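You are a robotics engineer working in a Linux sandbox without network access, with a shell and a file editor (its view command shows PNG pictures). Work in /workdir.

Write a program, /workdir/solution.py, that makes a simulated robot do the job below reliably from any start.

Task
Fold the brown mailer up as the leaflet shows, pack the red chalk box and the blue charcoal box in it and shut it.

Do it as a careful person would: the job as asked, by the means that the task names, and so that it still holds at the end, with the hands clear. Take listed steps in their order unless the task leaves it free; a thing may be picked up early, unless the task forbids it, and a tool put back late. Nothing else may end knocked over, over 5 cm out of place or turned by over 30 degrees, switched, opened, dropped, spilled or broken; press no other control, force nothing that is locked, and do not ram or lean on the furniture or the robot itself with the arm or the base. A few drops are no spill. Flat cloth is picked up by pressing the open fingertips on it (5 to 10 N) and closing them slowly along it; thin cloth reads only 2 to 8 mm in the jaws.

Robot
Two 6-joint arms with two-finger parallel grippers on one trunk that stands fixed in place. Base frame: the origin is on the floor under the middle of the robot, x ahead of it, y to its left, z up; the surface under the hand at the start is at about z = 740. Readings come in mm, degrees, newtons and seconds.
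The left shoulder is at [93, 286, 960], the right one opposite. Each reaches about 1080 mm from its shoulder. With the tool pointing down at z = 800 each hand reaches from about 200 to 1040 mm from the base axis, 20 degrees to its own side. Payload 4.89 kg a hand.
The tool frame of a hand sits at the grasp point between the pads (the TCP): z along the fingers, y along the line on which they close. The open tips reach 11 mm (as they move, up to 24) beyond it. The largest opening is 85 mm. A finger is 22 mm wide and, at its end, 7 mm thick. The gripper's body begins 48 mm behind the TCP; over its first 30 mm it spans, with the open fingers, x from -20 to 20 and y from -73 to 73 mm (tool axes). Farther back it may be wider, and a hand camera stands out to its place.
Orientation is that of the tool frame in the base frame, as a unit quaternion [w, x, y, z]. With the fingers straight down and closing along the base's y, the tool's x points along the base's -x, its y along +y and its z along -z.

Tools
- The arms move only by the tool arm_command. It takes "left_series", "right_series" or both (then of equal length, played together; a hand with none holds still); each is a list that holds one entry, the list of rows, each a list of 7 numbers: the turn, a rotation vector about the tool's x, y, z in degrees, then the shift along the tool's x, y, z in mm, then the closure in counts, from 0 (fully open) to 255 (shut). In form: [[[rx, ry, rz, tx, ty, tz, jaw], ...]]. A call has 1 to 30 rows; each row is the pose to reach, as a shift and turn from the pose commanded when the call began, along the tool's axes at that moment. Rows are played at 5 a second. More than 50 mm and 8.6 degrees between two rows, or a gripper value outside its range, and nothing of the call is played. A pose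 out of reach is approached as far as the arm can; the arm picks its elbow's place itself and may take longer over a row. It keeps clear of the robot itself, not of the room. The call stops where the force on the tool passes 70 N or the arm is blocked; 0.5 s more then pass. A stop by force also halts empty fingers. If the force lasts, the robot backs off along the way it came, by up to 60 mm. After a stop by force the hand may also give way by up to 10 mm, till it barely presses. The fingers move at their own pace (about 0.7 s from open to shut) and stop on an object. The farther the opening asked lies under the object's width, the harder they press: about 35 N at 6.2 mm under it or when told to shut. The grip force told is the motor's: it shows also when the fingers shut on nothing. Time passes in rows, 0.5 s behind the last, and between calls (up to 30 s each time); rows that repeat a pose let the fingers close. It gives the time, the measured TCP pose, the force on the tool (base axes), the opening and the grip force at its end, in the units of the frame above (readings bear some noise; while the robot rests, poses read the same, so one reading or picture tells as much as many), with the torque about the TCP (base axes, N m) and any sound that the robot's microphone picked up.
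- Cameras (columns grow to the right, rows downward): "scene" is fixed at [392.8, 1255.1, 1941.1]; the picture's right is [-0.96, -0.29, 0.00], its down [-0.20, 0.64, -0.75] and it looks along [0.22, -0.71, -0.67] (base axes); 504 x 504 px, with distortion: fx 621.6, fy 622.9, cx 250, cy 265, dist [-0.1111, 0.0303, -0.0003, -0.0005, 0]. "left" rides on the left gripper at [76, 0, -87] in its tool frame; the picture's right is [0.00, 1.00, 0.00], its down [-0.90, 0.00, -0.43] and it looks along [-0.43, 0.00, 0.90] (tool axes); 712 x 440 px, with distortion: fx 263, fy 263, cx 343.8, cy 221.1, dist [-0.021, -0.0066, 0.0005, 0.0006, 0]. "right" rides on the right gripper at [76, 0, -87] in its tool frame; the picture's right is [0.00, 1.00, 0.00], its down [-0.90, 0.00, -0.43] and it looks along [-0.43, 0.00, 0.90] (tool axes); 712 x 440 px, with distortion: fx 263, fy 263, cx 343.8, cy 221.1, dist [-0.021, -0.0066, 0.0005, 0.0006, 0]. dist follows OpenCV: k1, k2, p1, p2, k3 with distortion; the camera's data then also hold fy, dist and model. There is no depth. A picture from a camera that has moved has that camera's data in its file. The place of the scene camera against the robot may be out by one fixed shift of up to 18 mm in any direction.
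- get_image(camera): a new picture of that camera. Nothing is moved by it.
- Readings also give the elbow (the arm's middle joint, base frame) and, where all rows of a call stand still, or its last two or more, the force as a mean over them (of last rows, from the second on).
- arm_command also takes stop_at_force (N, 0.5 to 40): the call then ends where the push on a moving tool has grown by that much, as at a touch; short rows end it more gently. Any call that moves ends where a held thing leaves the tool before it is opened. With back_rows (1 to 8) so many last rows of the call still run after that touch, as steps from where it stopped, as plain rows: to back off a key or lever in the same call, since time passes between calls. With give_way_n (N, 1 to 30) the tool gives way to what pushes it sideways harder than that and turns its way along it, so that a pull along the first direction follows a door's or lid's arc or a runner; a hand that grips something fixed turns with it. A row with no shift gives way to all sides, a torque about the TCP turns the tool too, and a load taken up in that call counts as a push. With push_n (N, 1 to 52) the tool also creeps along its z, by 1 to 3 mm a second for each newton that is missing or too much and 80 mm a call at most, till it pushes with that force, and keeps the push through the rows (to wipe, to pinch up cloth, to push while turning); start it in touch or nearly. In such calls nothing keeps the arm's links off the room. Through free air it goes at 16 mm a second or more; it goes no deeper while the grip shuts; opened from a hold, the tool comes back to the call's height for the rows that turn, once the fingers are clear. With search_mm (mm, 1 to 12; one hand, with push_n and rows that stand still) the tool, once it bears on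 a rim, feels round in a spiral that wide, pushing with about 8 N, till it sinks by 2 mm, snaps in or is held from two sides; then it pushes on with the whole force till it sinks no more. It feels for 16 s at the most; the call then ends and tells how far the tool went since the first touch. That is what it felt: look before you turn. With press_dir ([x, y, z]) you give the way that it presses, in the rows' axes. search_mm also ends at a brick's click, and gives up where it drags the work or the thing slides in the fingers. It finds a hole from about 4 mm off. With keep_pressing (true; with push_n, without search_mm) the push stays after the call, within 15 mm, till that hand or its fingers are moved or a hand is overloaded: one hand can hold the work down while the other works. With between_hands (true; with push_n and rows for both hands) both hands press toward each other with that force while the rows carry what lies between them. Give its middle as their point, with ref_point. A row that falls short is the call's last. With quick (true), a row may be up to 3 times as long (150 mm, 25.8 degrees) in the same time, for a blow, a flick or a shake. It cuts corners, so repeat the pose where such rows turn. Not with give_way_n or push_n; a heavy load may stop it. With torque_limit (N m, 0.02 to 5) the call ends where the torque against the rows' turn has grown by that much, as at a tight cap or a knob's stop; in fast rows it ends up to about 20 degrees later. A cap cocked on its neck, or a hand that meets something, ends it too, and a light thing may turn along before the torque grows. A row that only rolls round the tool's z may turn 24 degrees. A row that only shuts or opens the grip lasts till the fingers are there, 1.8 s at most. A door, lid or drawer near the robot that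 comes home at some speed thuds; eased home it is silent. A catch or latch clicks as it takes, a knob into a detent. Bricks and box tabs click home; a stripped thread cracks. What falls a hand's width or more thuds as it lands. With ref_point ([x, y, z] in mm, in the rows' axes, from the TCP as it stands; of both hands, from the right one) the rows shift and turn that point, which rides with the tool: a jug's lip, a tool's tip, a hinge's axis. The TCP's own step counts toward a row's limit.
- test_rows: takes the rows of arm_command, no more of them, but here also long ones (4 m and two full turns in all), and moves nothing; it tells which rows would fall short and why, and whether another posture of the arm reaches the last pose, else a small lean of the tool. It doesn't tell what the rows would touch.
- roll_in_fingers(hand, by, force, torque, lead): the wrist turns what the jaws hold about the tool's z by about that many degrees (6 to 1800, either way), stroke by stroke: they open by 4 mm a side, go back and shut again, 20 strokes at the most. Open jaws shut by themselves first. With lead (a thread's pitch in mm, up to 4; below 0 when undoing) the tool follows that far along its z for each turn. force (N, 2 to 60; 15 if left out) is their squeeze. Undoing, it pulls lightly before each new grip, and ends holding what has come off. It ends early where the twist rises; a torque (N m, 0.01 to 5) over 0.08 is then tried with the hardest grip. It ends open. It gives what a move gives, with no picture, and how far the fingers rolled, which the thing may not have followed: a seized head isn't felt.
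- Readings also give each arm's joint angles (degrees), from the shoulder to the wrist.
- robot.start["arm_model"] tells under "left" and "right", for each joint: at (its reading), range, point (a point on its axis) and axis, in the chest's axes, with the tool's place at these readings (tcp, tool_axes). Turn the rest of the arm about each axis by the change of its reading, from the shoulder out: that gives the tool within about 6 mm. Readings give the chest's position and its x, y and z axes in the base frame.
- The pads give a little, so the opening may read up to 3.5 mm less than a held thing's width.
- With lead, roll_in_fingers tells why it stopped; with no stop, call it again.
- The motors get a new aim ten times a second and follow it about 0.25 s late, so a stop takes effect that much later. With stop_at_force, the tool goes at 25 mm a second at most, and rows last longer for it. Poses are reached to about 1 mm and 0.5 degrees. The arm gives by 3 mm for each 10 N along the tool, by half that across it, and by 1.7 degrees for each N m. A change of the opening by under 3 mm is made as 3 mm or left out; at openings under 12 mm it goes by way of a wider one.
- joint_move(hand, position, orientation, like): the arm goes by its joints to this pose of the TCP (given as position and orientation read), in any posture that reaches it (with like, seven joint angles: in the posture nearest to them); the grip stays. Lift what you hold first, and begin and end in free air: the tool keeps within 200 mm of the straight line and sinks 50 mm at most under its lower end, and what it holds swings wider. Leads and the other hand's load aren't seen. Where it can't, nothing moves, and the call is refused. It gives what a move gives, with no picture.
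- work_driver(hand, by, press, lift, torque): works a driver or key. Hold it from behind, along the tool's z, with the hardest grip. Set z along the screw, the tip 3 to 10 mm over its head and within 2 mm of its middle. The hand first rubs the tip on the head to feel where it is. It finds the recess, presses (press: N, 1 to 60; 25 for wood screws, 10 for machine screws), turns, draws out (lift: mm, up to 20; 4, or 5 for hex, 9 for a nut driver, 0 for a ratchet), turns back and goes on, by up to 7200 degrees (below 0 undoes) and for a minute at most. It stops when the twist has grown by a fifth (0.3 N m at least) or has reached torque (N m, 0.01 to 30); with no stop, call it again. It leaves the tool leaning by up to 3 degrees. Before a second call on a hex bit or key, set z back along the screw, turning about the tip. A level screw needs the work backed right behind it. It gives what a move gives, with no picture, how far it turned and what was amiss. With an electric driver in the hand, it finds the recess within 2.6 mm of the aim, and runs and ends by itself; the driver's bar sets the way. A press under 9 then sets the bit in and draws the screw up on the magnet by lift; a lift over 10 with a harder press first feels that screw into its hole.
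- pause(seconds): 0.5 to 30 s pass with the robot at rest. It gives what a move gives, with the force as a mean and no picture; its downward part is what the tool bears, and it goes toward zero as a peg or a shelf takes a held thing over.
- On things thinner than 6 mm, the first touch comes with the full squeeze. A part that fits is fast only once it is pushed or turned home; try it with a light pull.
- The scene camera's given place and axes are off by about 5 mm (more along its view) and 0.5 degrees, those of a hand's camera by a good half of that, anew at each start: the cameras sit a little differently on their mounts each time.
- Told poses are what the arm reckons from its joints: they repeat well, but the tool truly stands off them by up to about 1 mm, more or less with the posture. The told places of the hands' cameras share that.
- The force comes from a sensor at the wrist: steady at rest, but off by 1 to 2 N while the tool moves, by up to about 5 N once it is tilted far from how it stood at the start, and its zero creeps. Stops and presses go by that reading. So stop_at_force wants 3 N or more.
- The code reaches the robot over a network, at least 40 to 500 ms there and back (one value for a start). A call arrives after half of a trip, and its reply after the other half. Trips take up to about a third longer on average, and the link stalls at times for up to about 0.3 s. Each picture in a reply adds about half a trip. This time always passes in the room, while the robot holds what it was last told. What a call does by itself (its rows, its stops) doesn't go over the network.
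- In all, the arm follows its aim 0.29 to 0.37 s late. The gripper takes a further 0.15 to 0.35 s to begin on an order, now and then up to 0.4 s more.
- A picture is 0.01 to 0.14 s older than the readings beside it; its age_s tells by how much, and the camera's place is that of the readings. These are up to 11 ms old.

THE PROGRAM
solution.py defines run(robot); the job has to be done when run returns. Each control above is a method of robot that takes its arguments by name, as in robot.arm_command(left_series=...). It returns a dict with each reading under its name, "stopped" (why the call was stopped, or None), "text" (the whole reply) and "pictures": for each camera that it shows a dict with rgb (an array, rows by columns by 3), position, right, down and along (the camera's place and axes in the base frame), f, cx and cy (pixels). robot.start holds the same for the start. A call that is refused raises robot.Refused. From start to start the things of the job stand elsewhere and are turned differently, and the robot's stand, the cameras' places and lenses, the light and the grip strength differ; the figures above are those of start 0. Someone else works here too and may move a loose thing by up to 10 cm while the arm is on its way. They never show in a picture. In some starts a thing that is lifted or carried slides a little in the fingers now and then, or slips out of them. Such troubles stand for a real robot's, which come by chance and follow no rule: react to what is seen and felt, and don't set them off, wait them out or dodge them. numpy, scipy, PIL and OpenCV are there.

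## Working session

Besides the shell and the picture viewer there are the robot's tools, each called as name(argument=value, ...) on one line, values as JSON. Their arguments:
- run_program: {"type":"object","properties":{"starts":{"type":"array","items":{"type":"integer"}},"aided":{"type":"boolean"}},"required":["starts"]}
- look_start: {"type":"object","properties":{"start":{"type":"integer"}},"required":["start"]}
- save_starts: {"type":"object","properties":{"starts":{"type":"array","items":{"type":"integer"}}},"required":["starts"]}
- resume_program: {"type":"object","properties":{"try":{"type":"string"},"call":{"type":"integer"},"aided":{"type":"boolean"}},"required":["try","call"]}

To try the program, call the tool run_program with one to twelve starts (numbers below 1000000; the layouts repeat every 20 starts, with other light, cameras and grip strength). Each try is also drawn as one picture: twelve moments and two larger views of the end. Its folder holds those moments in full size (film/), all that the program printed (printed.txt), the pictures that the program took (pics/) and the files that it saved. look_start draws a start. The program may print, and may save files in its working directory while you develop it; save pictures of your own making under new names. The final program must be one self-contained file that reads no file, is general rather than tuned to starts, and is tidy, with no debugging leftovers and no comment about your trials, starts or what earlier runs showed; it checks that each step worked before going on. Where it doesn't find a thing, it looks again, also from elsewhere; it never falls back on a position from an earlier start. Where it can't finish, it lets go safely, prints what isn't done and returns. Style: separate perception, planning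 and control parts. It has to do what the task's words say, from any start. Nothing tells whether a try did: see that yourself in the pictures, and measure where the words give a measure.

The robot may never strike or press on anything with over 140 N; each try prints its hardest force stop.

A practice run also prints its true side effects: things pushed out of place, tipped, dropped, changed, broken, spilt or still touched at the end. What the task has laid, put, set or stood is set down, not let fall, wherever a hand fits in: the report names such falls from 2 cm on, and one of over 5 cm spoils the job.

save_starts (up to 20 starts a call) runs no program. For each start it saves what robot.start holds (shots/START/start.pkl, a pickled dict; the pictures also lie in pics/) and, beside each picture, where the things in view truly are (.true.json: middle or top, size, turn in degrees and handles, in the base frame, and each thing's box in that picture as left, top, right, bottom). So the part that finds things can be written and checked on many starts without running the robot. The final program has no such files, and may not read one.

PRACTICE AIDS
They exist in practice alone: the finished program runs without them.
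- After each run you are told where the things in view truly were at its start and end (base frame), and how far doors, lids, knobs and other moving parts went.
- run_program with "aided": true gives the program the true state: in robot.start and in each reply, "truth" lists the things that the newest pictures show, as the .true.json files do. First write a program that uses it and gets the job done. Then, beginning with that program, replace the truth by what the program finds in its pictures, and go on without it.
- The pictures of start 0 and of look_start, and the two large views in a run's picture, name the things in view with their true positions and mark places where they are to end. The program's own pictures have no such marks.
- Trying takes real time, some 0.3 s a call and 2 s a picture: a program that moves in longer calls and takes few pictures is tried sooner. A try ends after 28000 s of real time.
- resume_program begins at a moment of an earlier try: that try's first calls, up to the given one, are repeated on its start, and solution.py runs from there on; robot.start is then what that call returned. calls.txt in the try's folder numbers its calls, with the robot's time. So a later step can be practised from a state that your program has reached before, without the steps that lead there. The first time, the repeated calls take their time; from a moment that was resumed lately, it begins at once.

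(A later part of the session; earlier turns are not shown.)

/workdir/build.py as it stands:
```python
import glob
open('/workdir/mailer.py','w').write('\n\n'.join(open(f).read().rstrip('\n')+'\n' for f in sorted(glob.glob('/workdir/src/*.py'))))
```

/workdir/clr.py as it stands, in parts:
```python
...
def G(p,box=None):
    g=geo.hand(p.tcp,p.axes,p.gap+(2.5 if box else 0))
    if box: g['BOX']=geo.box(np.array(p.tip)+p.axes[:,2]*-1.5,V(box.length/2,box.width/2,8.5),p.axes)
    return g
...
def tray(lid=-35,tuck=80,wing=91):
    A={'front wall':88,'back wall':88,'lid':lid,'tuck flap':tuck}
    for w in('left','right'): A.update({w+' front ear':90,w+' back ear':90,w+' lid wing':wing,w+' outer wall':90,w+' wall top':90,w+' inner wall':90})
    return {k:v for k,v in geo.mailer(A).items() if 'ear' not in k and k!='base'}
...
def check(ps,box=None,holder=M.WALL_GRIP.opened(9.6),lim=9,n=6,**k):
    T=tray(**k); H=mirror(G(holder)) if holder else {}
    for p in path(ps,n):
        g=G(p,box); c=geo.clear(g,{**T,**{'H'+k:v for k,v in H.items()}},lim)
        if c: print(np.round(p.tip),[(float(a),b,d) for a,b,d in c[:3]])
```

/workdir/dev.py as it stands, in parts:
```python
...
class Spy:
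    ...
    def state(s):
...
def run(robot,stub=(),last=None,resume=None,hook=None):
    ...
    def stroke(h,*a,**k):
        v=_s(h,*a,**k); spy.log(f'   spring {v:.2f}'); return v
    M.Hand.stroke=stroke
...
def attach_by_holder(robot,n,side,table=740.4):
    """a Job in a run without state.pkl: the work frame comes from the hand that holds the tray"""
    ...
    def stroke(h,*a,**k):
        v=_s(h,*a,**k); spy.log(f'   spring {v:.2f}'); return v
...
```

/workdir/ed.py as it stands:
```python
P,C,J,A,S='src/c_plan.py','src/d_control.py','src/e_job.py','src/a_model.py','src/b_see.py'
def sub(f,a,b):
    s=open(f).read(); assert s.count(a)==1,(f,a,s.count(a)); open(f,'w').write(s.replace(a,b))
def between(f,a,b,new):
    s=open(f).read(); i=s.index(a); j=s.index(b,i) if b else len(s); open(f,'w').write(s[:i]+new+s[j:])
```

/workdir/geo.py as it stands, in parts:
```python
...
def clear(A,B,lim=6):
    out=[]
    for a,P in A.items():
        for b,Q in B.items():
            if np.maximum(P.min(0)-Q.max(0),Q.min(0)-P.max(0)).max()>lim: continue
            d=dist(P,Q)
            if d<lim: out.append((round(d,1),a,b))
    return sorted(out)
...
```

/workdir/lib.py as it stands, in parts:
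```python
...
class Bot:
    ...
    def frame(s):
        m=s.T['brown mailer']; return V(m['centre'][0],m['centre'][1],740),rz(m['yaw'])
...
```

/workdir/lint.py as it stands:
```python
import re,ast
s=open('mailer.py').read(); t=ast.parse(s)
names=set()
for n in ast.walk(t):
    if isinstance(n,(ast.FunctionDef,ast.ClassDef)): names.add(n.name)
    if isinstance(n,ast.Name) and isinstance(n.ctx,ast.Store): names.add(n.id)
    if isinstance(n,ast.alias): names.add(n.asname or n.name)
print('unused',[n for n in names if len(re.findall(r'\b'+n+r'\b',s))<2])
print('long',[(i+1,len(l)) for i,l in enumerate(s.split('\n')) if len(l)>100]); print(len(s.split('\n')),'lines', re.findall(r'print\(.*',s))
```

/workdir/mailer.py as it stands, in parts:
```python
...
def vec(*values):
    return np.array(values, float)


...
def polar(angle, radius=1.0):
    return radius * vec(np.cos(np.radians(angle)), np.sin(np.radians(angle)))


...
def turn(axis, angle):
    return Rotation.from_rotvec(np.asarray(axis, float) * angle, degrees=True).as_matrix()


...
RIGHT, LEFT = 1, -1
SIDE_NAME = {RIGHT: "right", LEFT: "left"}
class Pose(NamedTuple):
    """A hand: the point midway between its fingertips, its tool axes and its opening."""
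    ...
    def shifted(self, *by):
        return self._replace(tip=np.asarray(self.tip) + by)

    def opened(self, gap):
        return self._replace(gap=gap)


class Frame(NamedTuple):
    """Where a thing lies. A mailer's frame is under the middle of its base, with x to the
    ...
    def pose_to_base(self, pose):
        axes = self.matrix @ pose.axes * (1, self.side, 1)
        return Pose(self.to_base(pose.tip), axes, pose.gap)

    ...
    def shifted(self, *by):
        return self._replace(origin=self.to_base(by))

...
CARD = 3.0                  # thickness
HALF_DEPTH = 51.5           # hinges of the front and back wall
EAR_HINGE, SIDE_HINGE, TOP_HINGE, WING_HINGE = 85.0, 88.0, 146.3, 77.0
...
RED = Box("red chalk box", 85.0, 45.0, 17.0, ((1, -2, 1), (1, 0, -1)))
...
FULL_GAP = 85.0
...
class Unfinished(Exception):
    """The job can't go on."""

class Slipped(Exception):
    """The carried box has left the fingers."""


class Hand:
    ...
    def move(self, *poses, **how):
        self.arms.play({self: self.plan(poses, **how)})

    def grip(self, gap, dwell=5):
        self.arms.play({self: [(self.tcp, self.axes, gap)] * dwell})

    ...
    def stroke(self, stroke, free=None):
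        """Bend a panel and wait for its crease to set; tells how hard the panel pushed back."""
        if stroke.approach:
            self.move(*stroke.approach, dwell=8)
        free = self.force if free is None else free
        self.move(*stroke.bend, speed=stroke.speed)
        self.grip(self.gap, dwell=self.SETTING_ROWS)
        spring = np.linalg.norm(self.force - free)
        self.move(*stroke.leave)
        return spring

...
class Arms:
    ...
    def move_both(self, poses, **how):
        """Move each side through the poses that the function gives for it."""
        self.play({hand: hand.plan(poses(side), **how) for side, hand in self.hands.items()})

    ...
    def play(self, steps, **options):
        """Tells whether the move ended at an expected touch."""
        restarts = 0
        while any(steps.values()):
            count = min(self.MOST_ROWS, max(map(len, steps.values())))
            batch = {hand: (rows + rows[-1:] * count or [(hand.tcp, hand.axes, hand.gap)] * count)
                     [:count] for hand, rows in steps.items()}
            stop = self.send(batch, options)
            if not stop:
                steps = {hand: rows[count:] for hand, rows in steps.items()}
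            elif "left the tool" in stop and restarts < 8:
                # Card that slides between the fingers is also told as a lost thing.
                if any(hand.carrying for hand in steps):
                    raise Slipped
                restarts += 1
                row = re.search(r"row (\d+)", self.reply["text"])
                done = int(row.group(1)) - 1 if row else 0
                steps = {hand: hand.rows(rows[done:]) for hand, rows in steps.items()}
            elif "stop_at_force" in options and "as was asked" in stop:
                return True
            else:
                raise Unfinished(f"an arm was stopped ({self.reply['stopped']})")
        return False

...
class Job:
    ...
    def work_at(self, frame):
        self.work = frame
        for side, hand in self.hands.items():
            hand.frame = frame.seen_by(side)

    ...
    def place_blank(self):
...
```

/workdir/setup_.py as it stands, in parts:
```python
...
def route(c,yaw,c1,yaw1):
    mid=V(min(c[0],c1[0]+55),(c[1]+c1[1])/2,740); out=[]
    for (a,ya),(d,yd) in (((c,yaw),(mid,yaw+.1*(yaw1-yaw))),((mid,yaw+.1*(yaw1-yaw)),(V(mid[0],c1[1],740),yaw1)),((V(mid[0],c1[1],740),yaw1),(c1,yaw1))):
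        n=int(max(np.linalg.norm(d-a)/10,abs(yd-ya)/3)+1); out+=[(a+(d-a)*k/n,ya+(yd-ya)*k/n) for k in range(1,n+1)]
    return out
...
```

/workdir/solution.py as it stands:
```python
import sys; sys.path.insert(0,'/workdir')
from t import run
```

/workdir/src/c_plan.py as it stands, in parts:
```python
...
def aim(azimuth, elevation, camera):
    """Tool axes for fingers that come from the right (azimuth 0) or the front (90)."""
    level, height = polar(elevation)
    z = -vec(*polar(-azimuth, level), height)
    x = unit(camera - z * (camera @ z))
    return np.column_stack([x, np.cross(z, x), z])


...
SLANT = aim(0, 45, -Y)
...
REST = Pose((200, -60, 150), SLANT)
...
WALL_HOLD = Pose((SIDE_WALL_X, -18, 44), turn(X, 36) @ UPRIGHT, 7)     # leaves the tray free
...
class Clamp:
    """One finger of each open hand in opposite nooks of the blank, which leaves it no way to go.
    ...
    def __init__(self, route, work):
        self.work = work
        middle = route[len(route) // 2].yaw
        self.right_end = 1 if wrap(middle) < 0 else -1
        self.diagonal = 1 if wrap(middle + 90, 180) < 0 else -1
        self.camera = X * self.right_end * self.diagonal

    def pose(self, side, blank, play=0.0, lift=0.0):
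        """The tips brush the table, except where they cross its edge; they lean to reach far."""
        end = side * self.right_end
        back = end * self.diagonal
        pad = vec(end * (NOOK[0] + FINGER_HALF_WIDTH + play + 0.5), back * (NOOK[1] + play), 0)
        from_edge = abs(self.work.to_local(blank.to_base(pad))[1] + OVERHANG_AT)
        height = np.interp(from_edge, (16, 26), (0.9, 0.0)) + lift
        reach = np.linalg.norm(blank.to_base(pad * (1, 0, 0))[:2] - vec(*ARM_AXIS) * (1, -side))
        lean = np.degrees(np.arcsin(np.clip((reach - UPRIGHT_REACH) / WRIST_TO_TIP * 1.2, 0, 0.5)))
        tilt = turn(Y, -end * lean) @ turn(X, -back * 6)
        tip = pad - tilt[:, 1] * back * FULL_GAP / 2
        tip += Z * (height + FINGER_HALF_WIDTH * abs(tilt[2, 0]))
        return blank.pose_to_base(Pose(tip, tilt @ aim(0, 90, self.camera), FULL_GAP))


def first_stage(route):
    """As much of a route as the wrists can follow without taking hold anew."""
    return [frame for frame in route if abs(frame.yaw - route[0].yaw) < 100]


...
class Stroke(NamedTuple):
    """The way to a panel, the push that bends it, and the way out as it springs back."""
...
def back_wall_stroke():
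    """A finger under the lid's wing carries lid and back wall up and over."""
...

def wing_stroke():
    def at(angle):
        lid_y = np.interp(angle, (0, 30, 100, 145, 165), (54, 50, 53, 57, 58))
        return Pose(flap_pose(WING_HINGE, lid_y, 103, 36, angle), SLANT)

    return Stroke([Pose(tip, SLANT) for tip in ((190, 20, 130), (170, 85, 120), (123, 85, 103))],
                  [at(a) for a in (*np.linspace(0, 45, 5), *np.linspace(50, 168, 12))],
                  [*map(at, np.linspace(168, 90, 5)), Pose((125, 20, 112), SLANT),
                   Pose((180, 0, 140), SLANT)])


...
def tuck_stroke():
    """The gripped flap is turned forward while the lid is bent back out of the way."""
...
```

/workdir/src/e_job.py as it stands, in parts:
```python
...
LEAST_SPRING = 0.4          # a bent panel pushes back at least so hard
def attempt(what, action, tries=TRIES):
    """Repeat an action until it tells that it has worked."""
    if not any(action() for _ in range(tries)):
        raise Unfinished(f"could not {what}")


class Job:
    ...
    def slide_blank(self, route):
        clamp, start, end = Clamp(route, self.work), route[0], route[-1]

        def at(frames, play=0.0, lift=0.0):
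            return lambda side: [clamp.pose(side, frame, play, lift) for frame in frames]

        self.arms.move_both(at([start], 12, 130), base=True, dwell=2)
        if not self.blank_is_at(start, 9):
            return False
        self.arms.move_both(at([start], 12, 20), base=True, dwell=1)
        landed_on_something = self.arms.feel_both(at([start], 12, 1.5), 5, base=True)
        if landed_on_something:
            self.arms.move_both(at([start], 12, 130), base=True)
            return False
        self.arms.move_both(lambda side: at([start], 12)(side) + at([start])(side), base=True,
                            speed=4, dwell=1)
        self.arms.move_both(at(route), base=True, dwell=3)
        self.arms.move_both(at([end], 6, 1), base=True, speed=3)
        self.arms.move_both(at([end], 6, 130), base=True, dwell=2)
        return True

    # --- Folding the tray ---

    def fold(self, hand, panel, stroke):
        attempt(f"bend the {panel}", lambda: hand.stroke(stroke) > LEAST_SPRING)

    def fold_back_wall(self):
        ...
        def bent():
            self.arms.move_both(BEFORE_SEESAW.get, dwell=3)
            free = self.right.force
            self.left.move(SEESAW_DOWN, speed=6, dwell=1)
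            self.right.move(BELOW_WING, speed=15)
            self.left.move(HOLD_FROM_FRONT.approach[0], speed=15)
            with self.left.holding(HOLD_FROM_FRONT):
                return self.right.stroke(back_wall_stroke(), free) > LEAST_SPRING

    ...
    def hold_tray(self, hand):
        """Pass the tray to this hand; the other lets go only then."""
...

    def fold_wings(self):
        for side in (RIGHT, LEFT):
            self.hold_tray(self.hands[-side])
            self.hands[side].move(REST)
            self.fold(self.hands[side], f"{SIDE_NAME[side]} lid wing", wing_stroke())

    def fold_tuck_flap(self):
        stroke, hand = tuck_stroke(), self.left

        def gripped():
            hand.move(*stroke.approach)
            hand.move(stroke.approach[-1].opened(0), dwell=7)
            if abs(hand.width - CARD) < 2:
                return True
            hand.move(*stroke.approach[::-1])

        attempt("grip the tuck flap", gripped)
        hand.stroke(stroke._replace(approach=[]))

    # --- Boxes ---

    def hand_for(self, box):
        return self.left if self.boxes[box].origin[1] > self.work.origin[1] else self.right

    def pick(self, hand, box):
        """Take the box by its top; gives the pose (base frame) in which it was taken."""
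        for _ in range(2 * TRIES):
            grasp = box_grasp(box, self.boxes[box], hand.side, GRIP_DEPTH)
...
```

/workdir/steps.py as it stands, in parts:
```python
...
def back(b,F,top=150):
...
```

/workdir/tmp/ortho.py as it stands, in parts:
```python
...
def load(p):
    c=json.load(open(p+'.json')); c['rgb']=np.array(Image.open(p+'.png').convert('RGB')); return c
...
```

```bash
cd /workdir && python - <<'E'
from ed import *
sub(C,'''class Slipped(Exception):''','''class Blocked(Unfinished):
    """An arm was stopped by something that it met."""


class Slipped(Exception):''')
sub(C,'''raise Unfinished(f"an arm was stopped''','''raise Blocked(f"an arm was stopped''')
sub(C,'''"""Bend a panel and wait for its crease to set; tells how hard the panel pushed back."""''','''"""Bend a panel and wait for its crease to set; gives the force with which it sprang."""''')
sub(C,'''spring = np.linalg.norm(self.force - free)''','''spring = (self.force - free) @ self.frame.matrix''')
sub(J,'''return self.right.stroke(back_wall_stroke(), free) > LEAST_SPRING''','''return np.linalg.norm(self.right.stroke(back_wall_stroke(), free)) > LEAST_SPRING''')
sub(J,'''    def fold(self, hand, panel, stroke):
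        attempt(f"bend the {panel}", lambda: hand.stroke(stroke) > LEAST_SPRING)
''','''    def fold(self, hand, panel, stroke, strength=np.linalg.norm):
        attempt(f"bend the {panel}", lambda: strength(hand.stroke(stroke)) > LEAST_SPRING)

    def fold_in_grip(self, hand, panel, stroke):
        def gripped():
            hand.move(*stroke.approach)
            hand.move(stroke.approach[-1].opened(0), dwell=7)
            if abs(hand.width - CARD) < 2:
                return True
            hand.move(*stroke.approach[::-1])

        attempt(f"grip the {panel}", gripped)
        hand.stroke(stroke._replace(approach=[]))
''')
between(J,'''    def fold_wings(self):''','''    # --- Boxes ---''','''    def fold_wings(self):
        """A push on a stiff wing may bend the lid instead, so its crease is broken in a grip."""
        for side in (RIGHT, LEFT):
            hand, wing = self.hands[side], f"{SIDE_NAME[side]} lid wing"
            self.hold_tray(self.hands[-side])
            hand.move(REST)
            self.fold_in_grip(hand, wing, wing_twist())
            self.fold(hand, wing, wing_stroke(), strength=lambda force: force @ -Y)

    def fold_tuck_flap(self):
        self.fold_in_grip(self.left, "tuck flap", tuck_stroke())

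''')
sub(J,'''        self.arms.move_both(at(route), base=True, dwell=3)
        self.arms.move_both(at([end], 6, 1), base=True, speed=3)
        self.arms.move_both(at([end], 6, 130), base=True, dwell=2)
        return True
''','''        with suppress(Blocked):
            self.arms.move_both(at(route), base=True, dwell=1)
        end = clamp.reached(self.right.base_pose)
        self.arms.move_both(at([end], 6, 1), base=True, speed=3)
        self.arms.move_both(at([end], 6, 130), base=True, dwell=2)
        return True
''')
sub(J,'''        clamp, start, end = Clamp(route, self.work), route[0], route[-1]
''','''        """Tells whether the blank was taken hold of; how far it has come is still to be seen."""
        clamp, start = Clamp(route, self.work), route[0]
''')
sub(P,'''        self.work = work
        middle = route''','''        self.route, self.work = route, work
        middle = route''')
sub(P,'''        return blank.pose_to_base(Pose(tip, tilt @ aim(0, 90, self.camera), FULL_GAP))
''','''        return blank.pose_to_base(Pose(tip, tilt @ aim(0, 90, self.camera), FULL_GAP))

    def reached(self, right_hand):
        """The frame of the route that goes with this pose of the right hand."""
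        return min(self.route,
                   key=lambda blank: np.linalg.norm(self.pose(RIGHT, blank).tip - right_hand.tip))
''')
sub(P,'''def wing_stroke():''','''def wing_twist():
    """The gripped wing is turned a little way about its hinge."""
    def at(angle, gap=0):
        x, y = polar(-angle, 24)
        return Pose((WING_HINGE + x, HALF_DEPTH + 2 + y, 112), aim(angle, 58, X), gap)

    def back_from(pose):
        return pose.shifted(*-60 * pose.axes[:, 2])

    start, end = at(0, 44), at(20, 30)
    return Stroke([back_from(start).shifted(40, -30, 0), back_from(start), start],
                  [*map(at, np.linspace(0, 45, 9))],
                  [*map(at, (37, 28, 20)), *[end] * 4, back_from(end), Pose((190, 20, 160), SLANT)])


def wing_stroke():''')
s=open(P).read()
s=s.replace('aim(angle, 58, X), gap)','turn(Z, -angle) @ aim(0, 58, X), gap)')
s=s.replace('''        return Pose((WING_HINGE + x, HALF_DEPTH + 2 + y, 112), turn(Z, -angle) @ aim(0, 58, X), gap)
''','''        return Pose((WING_HINGE + x, HALF_DEPTH + 2 + y, 112), turn(Z, -angle) @ aim(0, 58, X), gap)
''')
open(P,'w').write(s)
E
sed -i "s/spy.log(f'   spring {v:.2f}')/spy.log(f'   spring {np.linalg.norm(v):.2f} {v}')/" dev.py
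python build.py && python lint.py; python dry2.py 590 655 2>&1 | tail -20
python - <<'E'
import clr,mailer as M,numpy as np
s=M.wing_twist()
print('approach'); clr.check([M.REST]+s.approach,holder=M.WALL_HOLD.opened(9.6),lid=-1,tuck=0,wing=0,lim=10)
for a,p in zip(np.linspace(0,45,9)[::4],s.bend[::4]):
    print('bend',a); g=clr.G(p.opened(3)); T=clr.tray(lid=-1,tuck=0,wing=a); print([(float(x),b,d) for x,b,d in clr.geo.clear(g,T,14)[:6]])
print('leave'); clr.check(s.leave[3:]+M.wing_stroke().approach,holder=M.WALL_HOLD.opened(9.6),lid=-1,tuck=0,wing=22,lim=10)
E
```

```text
unused ['run']
long []
1540 lines ['print(points):', 'print(blank):', 'print(blank.to_base(np.vstack(list(folded_panels({}).values()))))', 'print(blank), *(footprint(box_rim(*item)) for item in boxes.items())]', 'print(work.to_base(middle)),', 'print(work.to_base(lane))]', 'print(f"Stopped: {trouble}. Not done: {\', \'.join(name for name, _ in steps[index:])}.")', 'print("The mailer is folded, packed and shut.")']
latch:1290.clicked:1285 !! call 100 {'hands': (7.5, 'coupler-', 'block', 1)}
latch:1290.clicked:1286 !! call 101 {'hands': (7.5, 'coupler-', 'block', 0)}
clicked:1282.back_off:950 !! call 102 {'hands': (10.8, 'coupler-', 'block', 0)}
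latch:1290.clicked:1282 !! call 113 {'hands': (6.5, 'block', 'palm', 14)}
latch:1290.clicked:1282 !! call 114 {'hands': (7.5, 'block', 'coupler+', 0)}
latch:1290.clicked:1283 !! call 115 {'hands': (6.4, 'block', 'palm', 6)}
clicked:1284.grip:922 !! call 116 {'hands': (6.6, 'block', 'palm', 0)}
latch:1290.clicked:1285 !! call 117 {'hands': (7.5, 'block', 'coupler+', 1)}
latch:1290.clicked:1286 !! call 118 {'hands': (7.5, 'block', 'coupler+', 0)}
clicked:1282.back_off:950 !! call 119 {'hands': (10.8, 'block', 'coupler+', 0)}
fold_in_grip:1211.stroke:970 !! call 159 {'hands': (9.8, 'body', 'coupler+', 21)}
stroke:971.grip:922 !! call 160 {'hands': (9.8, 'body', 'coupler+', 0)}
fold_in_grip:1211.stroke:973 !! call 161 {'hands': (9.8, 'body', 'coupler+', 0)}
insert:1417.feel:926 !! call 167 {'hands': (12.3, 'coupler-', 'coupler+', 8)}
insert:1423.grip:922 !! call 168 {'hands': (13.0, 'coupler-', 'coupler+', 0)}
put_in:1390.insert:1424 !! call 169 {'hands': (12.3, 'coupler-', 'coupler+', 0)}
pack:1403.push_back:1464 !! call 191 {'hands': (14.3, 'coupler-', 'coupler+', 4)}
push_back:1466.feel:926 !! call 192 {'hands': (14.3, 'coupler-', 'coupler+', 0)}
pack:1403.push_back:1467 !! call 193 {'hands': (14.4, 'coupler-', 'coupler+', 0)}
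pack:1403.push_back:1469 !! call 195 {'hands': (14.3, 'coupler-', 'coupler+', 0)}
approach
bend 0.0
[(0.0, 'pad-', 'right lid wing'), (2.5, 'pad+', 'right lid wing'), (2.7, 'back-', 'right lid wing'), (5.4, 'knuckle-', 'right lid wing'), (8.6, 'spring-', 'right lid wing'), (9.9, 'back+', 'right lid wing')]
bend 22.5
[(0.0, 'pad-', 'right lid wing'), (2.3, 'pad+', 'right lid wing'), (3.1, 'back-', 'right lid wing'), (5.5, 'knuckle-', 'right lid wing'), (8.6, 'spring-', 'right lid wing'), (9.6, 'back+', 'right lid wing')]
bend 45.0
[(0.0, 'pad-', 'right lid wing'), (1.7, 'pad+', 'right lid wing'), (4.0, 'back-', 'right lid wing'), (5.8, 'knuckle-', 'right lid wing'), (8.6, 'spring-', 'right lid wing'), (9.0, 'back+', 'right lid wing')]
leave
```

```bash
cd /workdir && cat > t.py <<'E'
import dev,mailer as M
from mailer import *
def run(robot):
    job,spy=dev.attach_by_holder(robot,188,LEFT)
    job.fold_wings(); job.fold_tuck_flap()
E
```

```text
(no output)
```

resume_program(try="046_start21", call=188, aided=true)

```text
start 21: the program ran to its end; ended at 601 s after 31 calls; force stops 0; side effects: order mailer right side is still touched; order mailer right inner is still touched; picture: runs/060_start21/film.png
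truly, at the start (base frame, mm): brown mailer middle [764.0, -29.0, 741.0], turned 2.0 degrees; red chalk box middle [774.0, -286.0, 748.0], turned -113.0 degrees; brown mailer inside top [764.0, -25.0, 743.0], turned 2.0 degrees; blue charcoal box middle [804.0, 297.0, 748.0], turned 180.0 degrees; brown mailer left front ear middle [659.0, -112.0, 741.0], turned to -0.0 degrees (shut 90.0, open 0.0); brown mailer left inner wall middle [583.0, -35.0, 741.0], turned to -0.0 degrees (shut 90.0, open 0.0); brown mailer left wall top middle [614.0, -34.0, 741.0], turned to -0.0 degrees (shut 90.0, open 0.0); brown mailer left outer wall middle [647.0, -33.0, 741.0], turned to -0.0 degrees (shut 90.0, open 0.0); brown mailer front wall middle [767.0, -109.0, 741.0], turned to 0.0 degrees (shut 90.0, open 0.0); brown mailer left lid wing middle [661.0, 127.0, 741.0], turned to 0.0 degrees (shut 90.0, open 0.0); brown mailer left back ear middle [654.0, 46.0, 741.0], turned to 0.0 degrees (shut 90.0, open 0.0); brown mailer right front ear middle [874.0, -105.0, 741.0], turned to -0.0 degrees (shut 90.0, open 0.0); brown mailer tuck flap middle [757.0, 205.0, 741.0], turned to -0.0 degrees (shut 90.0, open 0.0); brown mailer back wall middle [762.0, 51.0, 741.0], turned to -0.0 degrees (shut 90.0, open 0.0); brown mailer lid middle [759.0, 130.0, 741.0], turned to -0.0 degrees (shut 90.0, open 0.0); brown mailer right outer wall middle [882.0, -26.0, 741.0], turned to -0.0 degrees (shut 90.0, open 0.0)
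truly, at the end (base frame, mm): brown mailer middle [672.0, 1.0, 742.0], turned -90.0 degrees; red chalk box middle [700.0, -370.0, 748.0], turned 180.0 degrees; brown mailer inside top [676.0, 1.0, 744.0], turned -90.0 degrees; blue charcoal box middle [804.0, 297.0, 748.0], turned 180.0 degrees; brown mailer right wall top middle [673.0, -84.0, 800.0], turned to 91.4 degrees (shut 90.0, open 0.0); brown mailer right front ear middle [643.0, -84.0, 771.0], turned to 89.4 degrees (shut 90.0, open 0.0); brown mailer right inner wall middle [672.0, -81.0, 772.0], turned to 89.1 degrees (shut 90.0, open 0.0); brown mailer right outer wall middle [672.0, -88.0, 772.0], turned to 89.6 degrees (shut 90.0, open 0.0); brown mailer front wall middle [621.0, 1.0, 772.0], turned to 89.7 degrees (shut 90.0, open 0.0); brown mailer right lid wing middle [737.0, -74.0, 852.0], turned to 95.7 degrees (shut 90.0, open 0.0); brown mailer back wall middle [724.0, 1.0, 771.0], turned to 90.1 degrees (shut 90.0, open 0.0); brown mailer lid middle [754.0, 1.0, 840.0], turned to -35.5 degrees (shut 90.0, open 0.0); brown mailer left inner wall middle [673.0, 82.0, 772.0], turned to 87.1 degrees (shut 90.0, open 0.0); brown mailer left wall top middle [673.0, 86.0, 800.0], turned to 92.2 degrees (shut 90.0, open 0.0); brown mailer left front ear middle [644.0, 86.0, 771.0], turned to 89.4 degrees (shut 90.0, open 0.0); brown mailer tuck flap middle [766.0, 1.0, 898.0], turned to 80.4 degrees (shut 90.0, open 0.0)
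truly, parts that move: brown mailer left front ear turns from 90 (shut) to 0 (open) degrees: -0 at the start, -0 to 89.9 on the way, 89.4 at the end; brown mailer left inner wall turns from 90 (shut) to 0 (open) degrees: -0 at the start, -0 to 87.1 on the way, 87.1 at the end; brown mailer left wall top turns from 90 (shut) to 0 (open) degrees: -0 at the start, -0 to 93.9 on the way, 92.2 at the end; brown mailer left outer wall turns from 90 (shut) to 0 (open) degrees: -0 at the start, -0 to 90.4 on the way, 89.5 at the end; brown mailer front wall turns from 90 (shut) to 0 (open) degrees: 0 at the start, 0 to 89.7 on the way, 89.7 at the end; brown mailer left lid wing turns from 90 (shut) to 0 (open) degrees: 0 at the start, 0 to 159.8 on the way, 92.1 at the end; brown mailer left back ear turns from 90 (shut) to 0 (open) degrees: 0 at the start, 0 to 0 on the way, 0 at the end; brown mailer right front ear turns from 90 (shut) to 0 (open) degrees: -0 at the start, -0 to 89.9 on the way, 89.4 at the end
 lfe=89 lid=0 rwing=0 
#192 t509.5 fold_in_grip.stroke r:F[-1.9 -2.1  0.2] w3.2 g17.6 | M=(1,-1,1,0,0) lfe=90 rwing=45 
#193 t513.5 stroke.grip r:F[-1.5 -2.3  0.2] w3.2 g17.5 |  
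#194 t518.6 fold_in_grip.stroke r:F[-2.   0.4  0.3] w0.0 g17.7 | B=90 rwing=21 
   spring 3.87 [ 3.7  1.1 -0.3]
#195 t521.9 fold.stroke r:F[-2.1 -0.2  0.4] w0.0 g17.9 |  
#196 t526.1 fold.stroke r:F[-3.2 -1.3  0.3] w0.0 g17.6 | M=(0,1,2,1,1) lid=-3 rwing=166 
#197 t530.0 stroke.grip r:F[-3.2 -0.8 -0.2] w0.0 g18.3 | M=(0,1,1,1,1) 
#198 t532.5 fold.stroke r:F[-1.9  0.1  0. ] w0.0 g17.6 | B=89 M=(1,-1,1,0,0) lid=-2 rwing=96 
   spring 1.39 [ 0.6 -1.1 -0.6]
#199 t535.1 fold_wings.hold_tray r:F[-0.8 -2.3  0.1] w32.0 g0.2 |  
#200 t536.6 fold_wings.hold_tray r:F[-1.3 -2.6  0.2] w32.0 g0.1 |  
#201 t539.5 hold_tray.pinch_wall r:F[-0.7 -5.4  0.1] w9.6 g7.1 | M=(0,-1,1,-1,0) rbe=90 rfe=90 rin=89 
#202 t541.6 let_go_of_wall.grip l:F[-1.9 -0.1  0.5] w32.0 g0.0 | M=(-1,-1,1,0,0) lfe=89 ltop=92 rbe=89 rfe=89 
#203 t543.0 hold_tray.let_go_of_wall l:F[-1.3 -0.7 -0.3] w32.0 g0.0 |  
#204 t545.1 fold_wings.hold_tray l:F[-1.2 -0.4 -1.6] w0.0 g17.9 |  
#205 t546.0 fold_wings l:F[-0.9 -0.3 -1.6] w0.0 g17.5 |  
#206 t550.9 fold_in_grip.gripped l:F[-1.1  0.1 -1.8] w44.5 g0.1 |  
#207 t553.2 fold_in_grip.gripped l:F[-1.8 -0.8 -0.6] w3.2 g16.8 | M=(-1,-1,1,-1,0) lid=0 
#208 t555.7 fold_in_grip.stroke l:F[-1.4  0.8 -0.6] w2.9 g16.8 | M=(-1,-1,1,0,0) lwing=45 
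#209 t559.6 stroke.grip l:F[-1.3  0.6 -0.6] w2.9 g17.3 | M=(-1,-1,1,-1,0) 
#210 t565.0 fold_in_grip.stroke l:F[-0.3 -0.2 -2. ] w0.0 g17.6 | B=90 M=(-1,-1,1,0,0) lwing=20 rbe=90 rfe=90 
   spring 1.49 [1.4 0.5 0. ]
#211 t568.3 fold.stroke l:F[-0.6  0.4 -2. ] w0.0 g17.5 | rbe=89 rfe=89 
#212 t572.5 fold.stroke l:F[-2.2  1.5 -1.8] w0.0 g17.7 | M=(0,2,2,-3,1) lid=-3 lwing=160 rbe=90 rfe=90 rtop=91 
#213 t576.4 stroke.grip l:F[-2.1  1.4 -2.5] w0.0 g17.6 | M=(1,2,2,-2,1) 
#214 t579.8 fold.stroke l:F[-1.3 -0.1 -2.1] w0.0 g17.9 | B=89 M=(-1,-1,1,0,0) lid=-1 lwing=92 rbe=89 rfe=89 
   spring 1.87 [ 1.  -1.5 -0.5]
#215 t584.1 fold_in_grip.gripped l:F[-0.8 -0.4 -0.3] w49.6 g0.1 |  
#216 t586.5 fold_in_grip.gripped l:F[-0.8 -0.6 -0.6] w2.9 g16.5 | lid=0 
#217 t591.6 fold_in_grip.stroke l:F[-1.8 -3.8  6.1] w3.2 g16.6 | B=88 M=(-1,-3,2,0,1) lid=-63 tuck=139 
#218 t595.5 stroke.grip l:F[-1.6 -4.8  6.1] w3.2 g16.8 | lid=-64 tuck=140 
#219 t600.9 fold_in_grip.stroke l:F[-0.1 -1.  -0.9] w0.0 g17.8 | B=90 M=(-1,-2,1,0,1) lid=-36 rbe=90 
   spring 7.95 [-4.2 -0.8  6.7]
```

```bash
cd /workdir && cat > t.py <<'E'
import dev,mailer as M,pickle
from mailer import *
def run(robot):
    st=pickle.load(open('/workdir/runs/048_start18/state.pkl','rb'))[2]
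    spy=dev.Spy(robot,41); job=spy.job=M.Job(spy); job.table=st['table']; job.blank=st['blank']; job.boxes=st['boxes']; job.work_at(st['work'])
    job.boxes[RED]=Frame(vec(695,-369,740),0)
    for h in job.hands.values(): h.gap=FULL_GAP
    a=job.arms; mb,fb,ba=a.move_both,a.feel_both,job.blank_is_at; n=[0]
    def skip(*x,**k):
        n[0]+=1
        if n[0]==4:
            a.move_both,a.feel_both,job.blank_is_at=mb,fb,ba; raise Blocked('test')
    a.move_both=skip; a.feel_both=lambda *x,**k:False; job.blank_is_at=lambda *x:True
    _l=spy.log
    def log(*a): _l(*a); print(' '.join(map(str,a))[:150])
    spy.log=log
    job.place_blank()
E
```

```text
(no output)
```

resume_program(try="046_start18", call=41, aided=true)

```text
start 18: the program ran to its end; ended at 116 s after 18 calls; force stops 1, the hardest at 109 N; side effects: none; picture: runs/061_start18/film.png
truly, at the start (base frame, mm): brown mailer middle [748.0, 42.0, 741.0], turned -118.0 degrees; red chalk box middle [719.0, -236.0, 748.0], turned 135.0 degrees; brown mailer inside top [752.0, 40.0, 743.0], turned -118.0 degrees; blue charcoal box middle [838.0, 366.0, 748.0], turned -156.0 degrees; brown mailer left front ear middle [729.0, 174.0, 741.0], turned to -0.0 degrees (shut 90.0, open 0.0); brown mailer right inner wall middle [663.0, -119.0, 741.0], turned to -0.0 degrees (shut 90.0, open 0.0); brown mailer right wall top middle [678.0, -91.0, 741.0], turned to -0.0 degrees (shut 90.0, open 0.0); brown mailer right front ear middle [628.0, -16.0, 741.0], turned to -0.0 degrees (shut 90.0, open 0.0); brown mailer right outer wall middle [693.0, -62.0, 741.0], turned to -0.0 degrees (shut 90.0, open 0.0); brown mailer left inner wall middle [833.0, 202.0, 741.0],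 turned to -0.0 degrees (shut 90.0, open 0.0); brown mailer left wall top middle [819.0, 174.0, 741.0], turned to -0.0 degrees (shut 90.0, open 0.0); brown mailer front wall middle [677.0, 79.0, 741.0], turned to 0.0 degrees (shut 90.0, open 0.0); brown mailer left outer wall middle [803.0, 145.0, 741.0], turned to -0.0 degrees (shut 90.0, open 0.0); brown mailer right back ear middle [768.0, -90.0, 741.0], turned to 0.0 degrees (shut 90.0, open 0.0); brown mailer left back ear middle [868.0, 99.0, 741.0], turned to 0.0 degrees (shut 90.0, open 0.0); brown mailer right lid wing middle [843.0, -120.0, 741.0], turned to 0.0 degrees (shut 90.0, open 0.0)
truly, at the end (base frame, mm): brown mailer middle [615.0, 1.0, 742.0], turned -91.0 degrees; red chalk box middle [695.0, -369.0, 748.0], turned 0.0 degrees; brown mailer inside top [619.0, 0.0, 743.0], turned -91.0 degrees; blue charcoal box middle [838.0, 366.0, 748.0], turned -156.0 degrees; brown mailer left wall top middle [617.0, 150.0, 742.0], turned to -0.1 degrees (shut 90.0, open 0.0); brown mailer right wall top middle [613.0, -149.0, 742.0], turned to 1.0 degrees (shut 90.0, open 0.0); brown mailer right inner wall middle [612.0, -181.0, 743.0], turned to 1.0 degrees (shut 90.0, open 0.0); brown mailer left inner wall middle [617.0, 182.0, 742.0], turned to 0.2 degrees (shut 90.0, open 0.0); brown mailer left outer wall middle [616.0, 118.0, 742.0], turned to 0.0 degrees (shut 90.0, open 0.0); brown mailer right outer wall middle [613.0, -117.0, 742.0], turned to -0.0 degrees (shut 90.0, open 0.0); brown mailer left front ear middle [537.0, 109.0, 741.0], turned to -0.6 degrees (shut 90.0, open 0.0); brown mailer right back ear middle [692.0, -108.0, 742.0], turned to -0.0 degrees (shut 90.0, open 0.0); brown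 mailer right front ear middle [534.0, -106.0, 741.0], turned to -0.0 degrees (shut 90.0, open 0.0); brown mailer left back ear middle [695.0, 107.0, 742.0], turned to 1.3 degrees (shut 90.0, open 0.0); brown mailer right lid wing middle [773.0, -100.0, 742.0], turned to 0.6 degrees (shut 90.0, open 0.0); brown mailer front wall middle [535.0, 2.0, 741.0], turned to -0.1 degrees (shut 90.0, open 0.0)
truly, parts that move: brown mailer left front ear turns from 90 (shut) to 0 (open) degrees: -0 at the start, -4.6 to -0 on the way, -0.6 at the end; brown mailer right inner wall turns from 90 (shut) to 0 (open) degrees: -0 at the start, -0 to 1 on the way, 1 at the end; brown mailer right wall top turns from 90 (shut) to 0 (open) degrees: -0 at the start, -0 to 1 on the way, 1 at the end; brown mailer right front ear turns from 90 (shut) to 0 (open) degrees: -0 at the start, -0 to -0 on the way, -0 at the end; brown mailer right outer wall turns from 90 (shut) to 0 (open) degrees: -0 at the start, -0 to 0.1 on the way, -0 at the end; brown mailer left inner wall turns from 90 (shut) to 0 (open) degrees: -0 at the start, -0 to 0.2 on the way, 0.2 at the end; brown mailer left wall top turns from 90 (shut) to 0 (open) degrees: -0 at the start, -0.1 to -0 on the way, -0.1 at the end; brown mailer front wall turns from 90 (shut) to 0 (open) degrees: 0 at the start, -0.1 to 0 on the way, -0.1 at the end
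#42 t91.5 slide_blank.move_both l:F[ 0.  -0.8  0. ] w85.1 g0.1 r:F[-1.3  0.5  1.9] w85.7 g0.2 | M=(3,-10,2,-5,0) blue=(-366,226,8,-66,0) lbe=1 lfe=-1 
#43 t93.5 slide_blank.move_both l:F[-0.3 -0.8  0. ] w85.1 g0.0 r:F[0.4 0.  0. ] w85.1 g0.0 |  stops so far: 1, the hardest at 109 N
#44 tNone place_blank.blank_is_at  |  {'camera': 'right'}
#45 tNone place_blank.blank_is_at  |  {'camera': 'left'}
#46 t97.9 survey.move_both l:F[ 0.  -0.6 -0.6] w85.1 g0.0 r:F[-0.1 -0.4 -0.7] w85.1 g0.1 |  stops so far: 1, the hardest at 109 N
#47 tNone place_blank.survey  |  {'camera': 'right'}
#48 tNone place_blank.survey  |  {'camera': 'left'}
#49 t102.9 slide_blank.move_both l:F[-0.1 -0.5 -0.1] w85.1 g0.0 r:F[ 0.4 -0.3  0.5] w85.1 g0.1 |  stops so far: 1, the hardest at 109 N
#50 tNone slide_blank.blank_is_at  |  {'camera': 'right'}
#51 tNone slide_blank.blank_is_at  |  {'camera': 'left'}
#52 t105.3 slide_blank.move_both l:F[-0.1  0.   0.3] w84.7 g0.1 r:F[-0.1  0.2  0.9] w85.1 g0.0 |  stops so far: 1, the hardest at 109 N
#53 t107.2 slide_blank.feel_both l:F[-0.3  0.  -0.1] w85.1 g0.0 r:F[0.3 0.  0.7] w85.1 g0.0 |  stops so far: 1, the hardest at 109 N
#54 t109.4 slide_blank.move_both l:F[-1.  -0.1 -0.3] w85.1 g0.1 r:F[ 1.  -0.6  0. ] w85.1 g0.1 | M=(6,-10,2,-5,0) stops so far: 1, the hardest at 109 
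#55 t112.1 slide_blank.move_both l:F[0.1 0.1 0.1] w85.1 g0.3 r:F[ 0.8 -0.7  0. ] w85.1 g0.7 | M=(0,3,2,-1,0) lfe=0 stops so far: 1, the hardest at 109
#56 t113.5 slide_blank.move_both l:F[ 0.  -0.7 -0.5] w85.1 g0.1 r:F[-0.1  0.2  0.3] w85.1 g0.1 | M=(-1,3,2,-1,0) lfe=-1 stops so far: 1, the hardest a
#57 t115.6 slide_blank.move_both l:F[-0.2 -0.7 -0.5] w85.1 g0.1 r:F[ 0.2  0.  -0.1] w85.1 g0.0 |  stops so far: 1, the hardest at 109 N
#58 tNone place_blank.blank_is_at  |  {'camera': 'right'}
#59 tNone place_blank.blank_is_at  |  {'camera': 'left'}
```

```bash
cd /workdir && python - <<'E'
from ed import *
sub(J,'self.arms.move_both(at(route), base=True, dwell=1)','self.arms.move_both(at(route), base=True, dwell=3)')
E
python build.py && python lint.py | head -2 && cp mailer.py solution.py && cp mailer.py tmp/solution_062.py
```

```text
unused ['run']
long []
```

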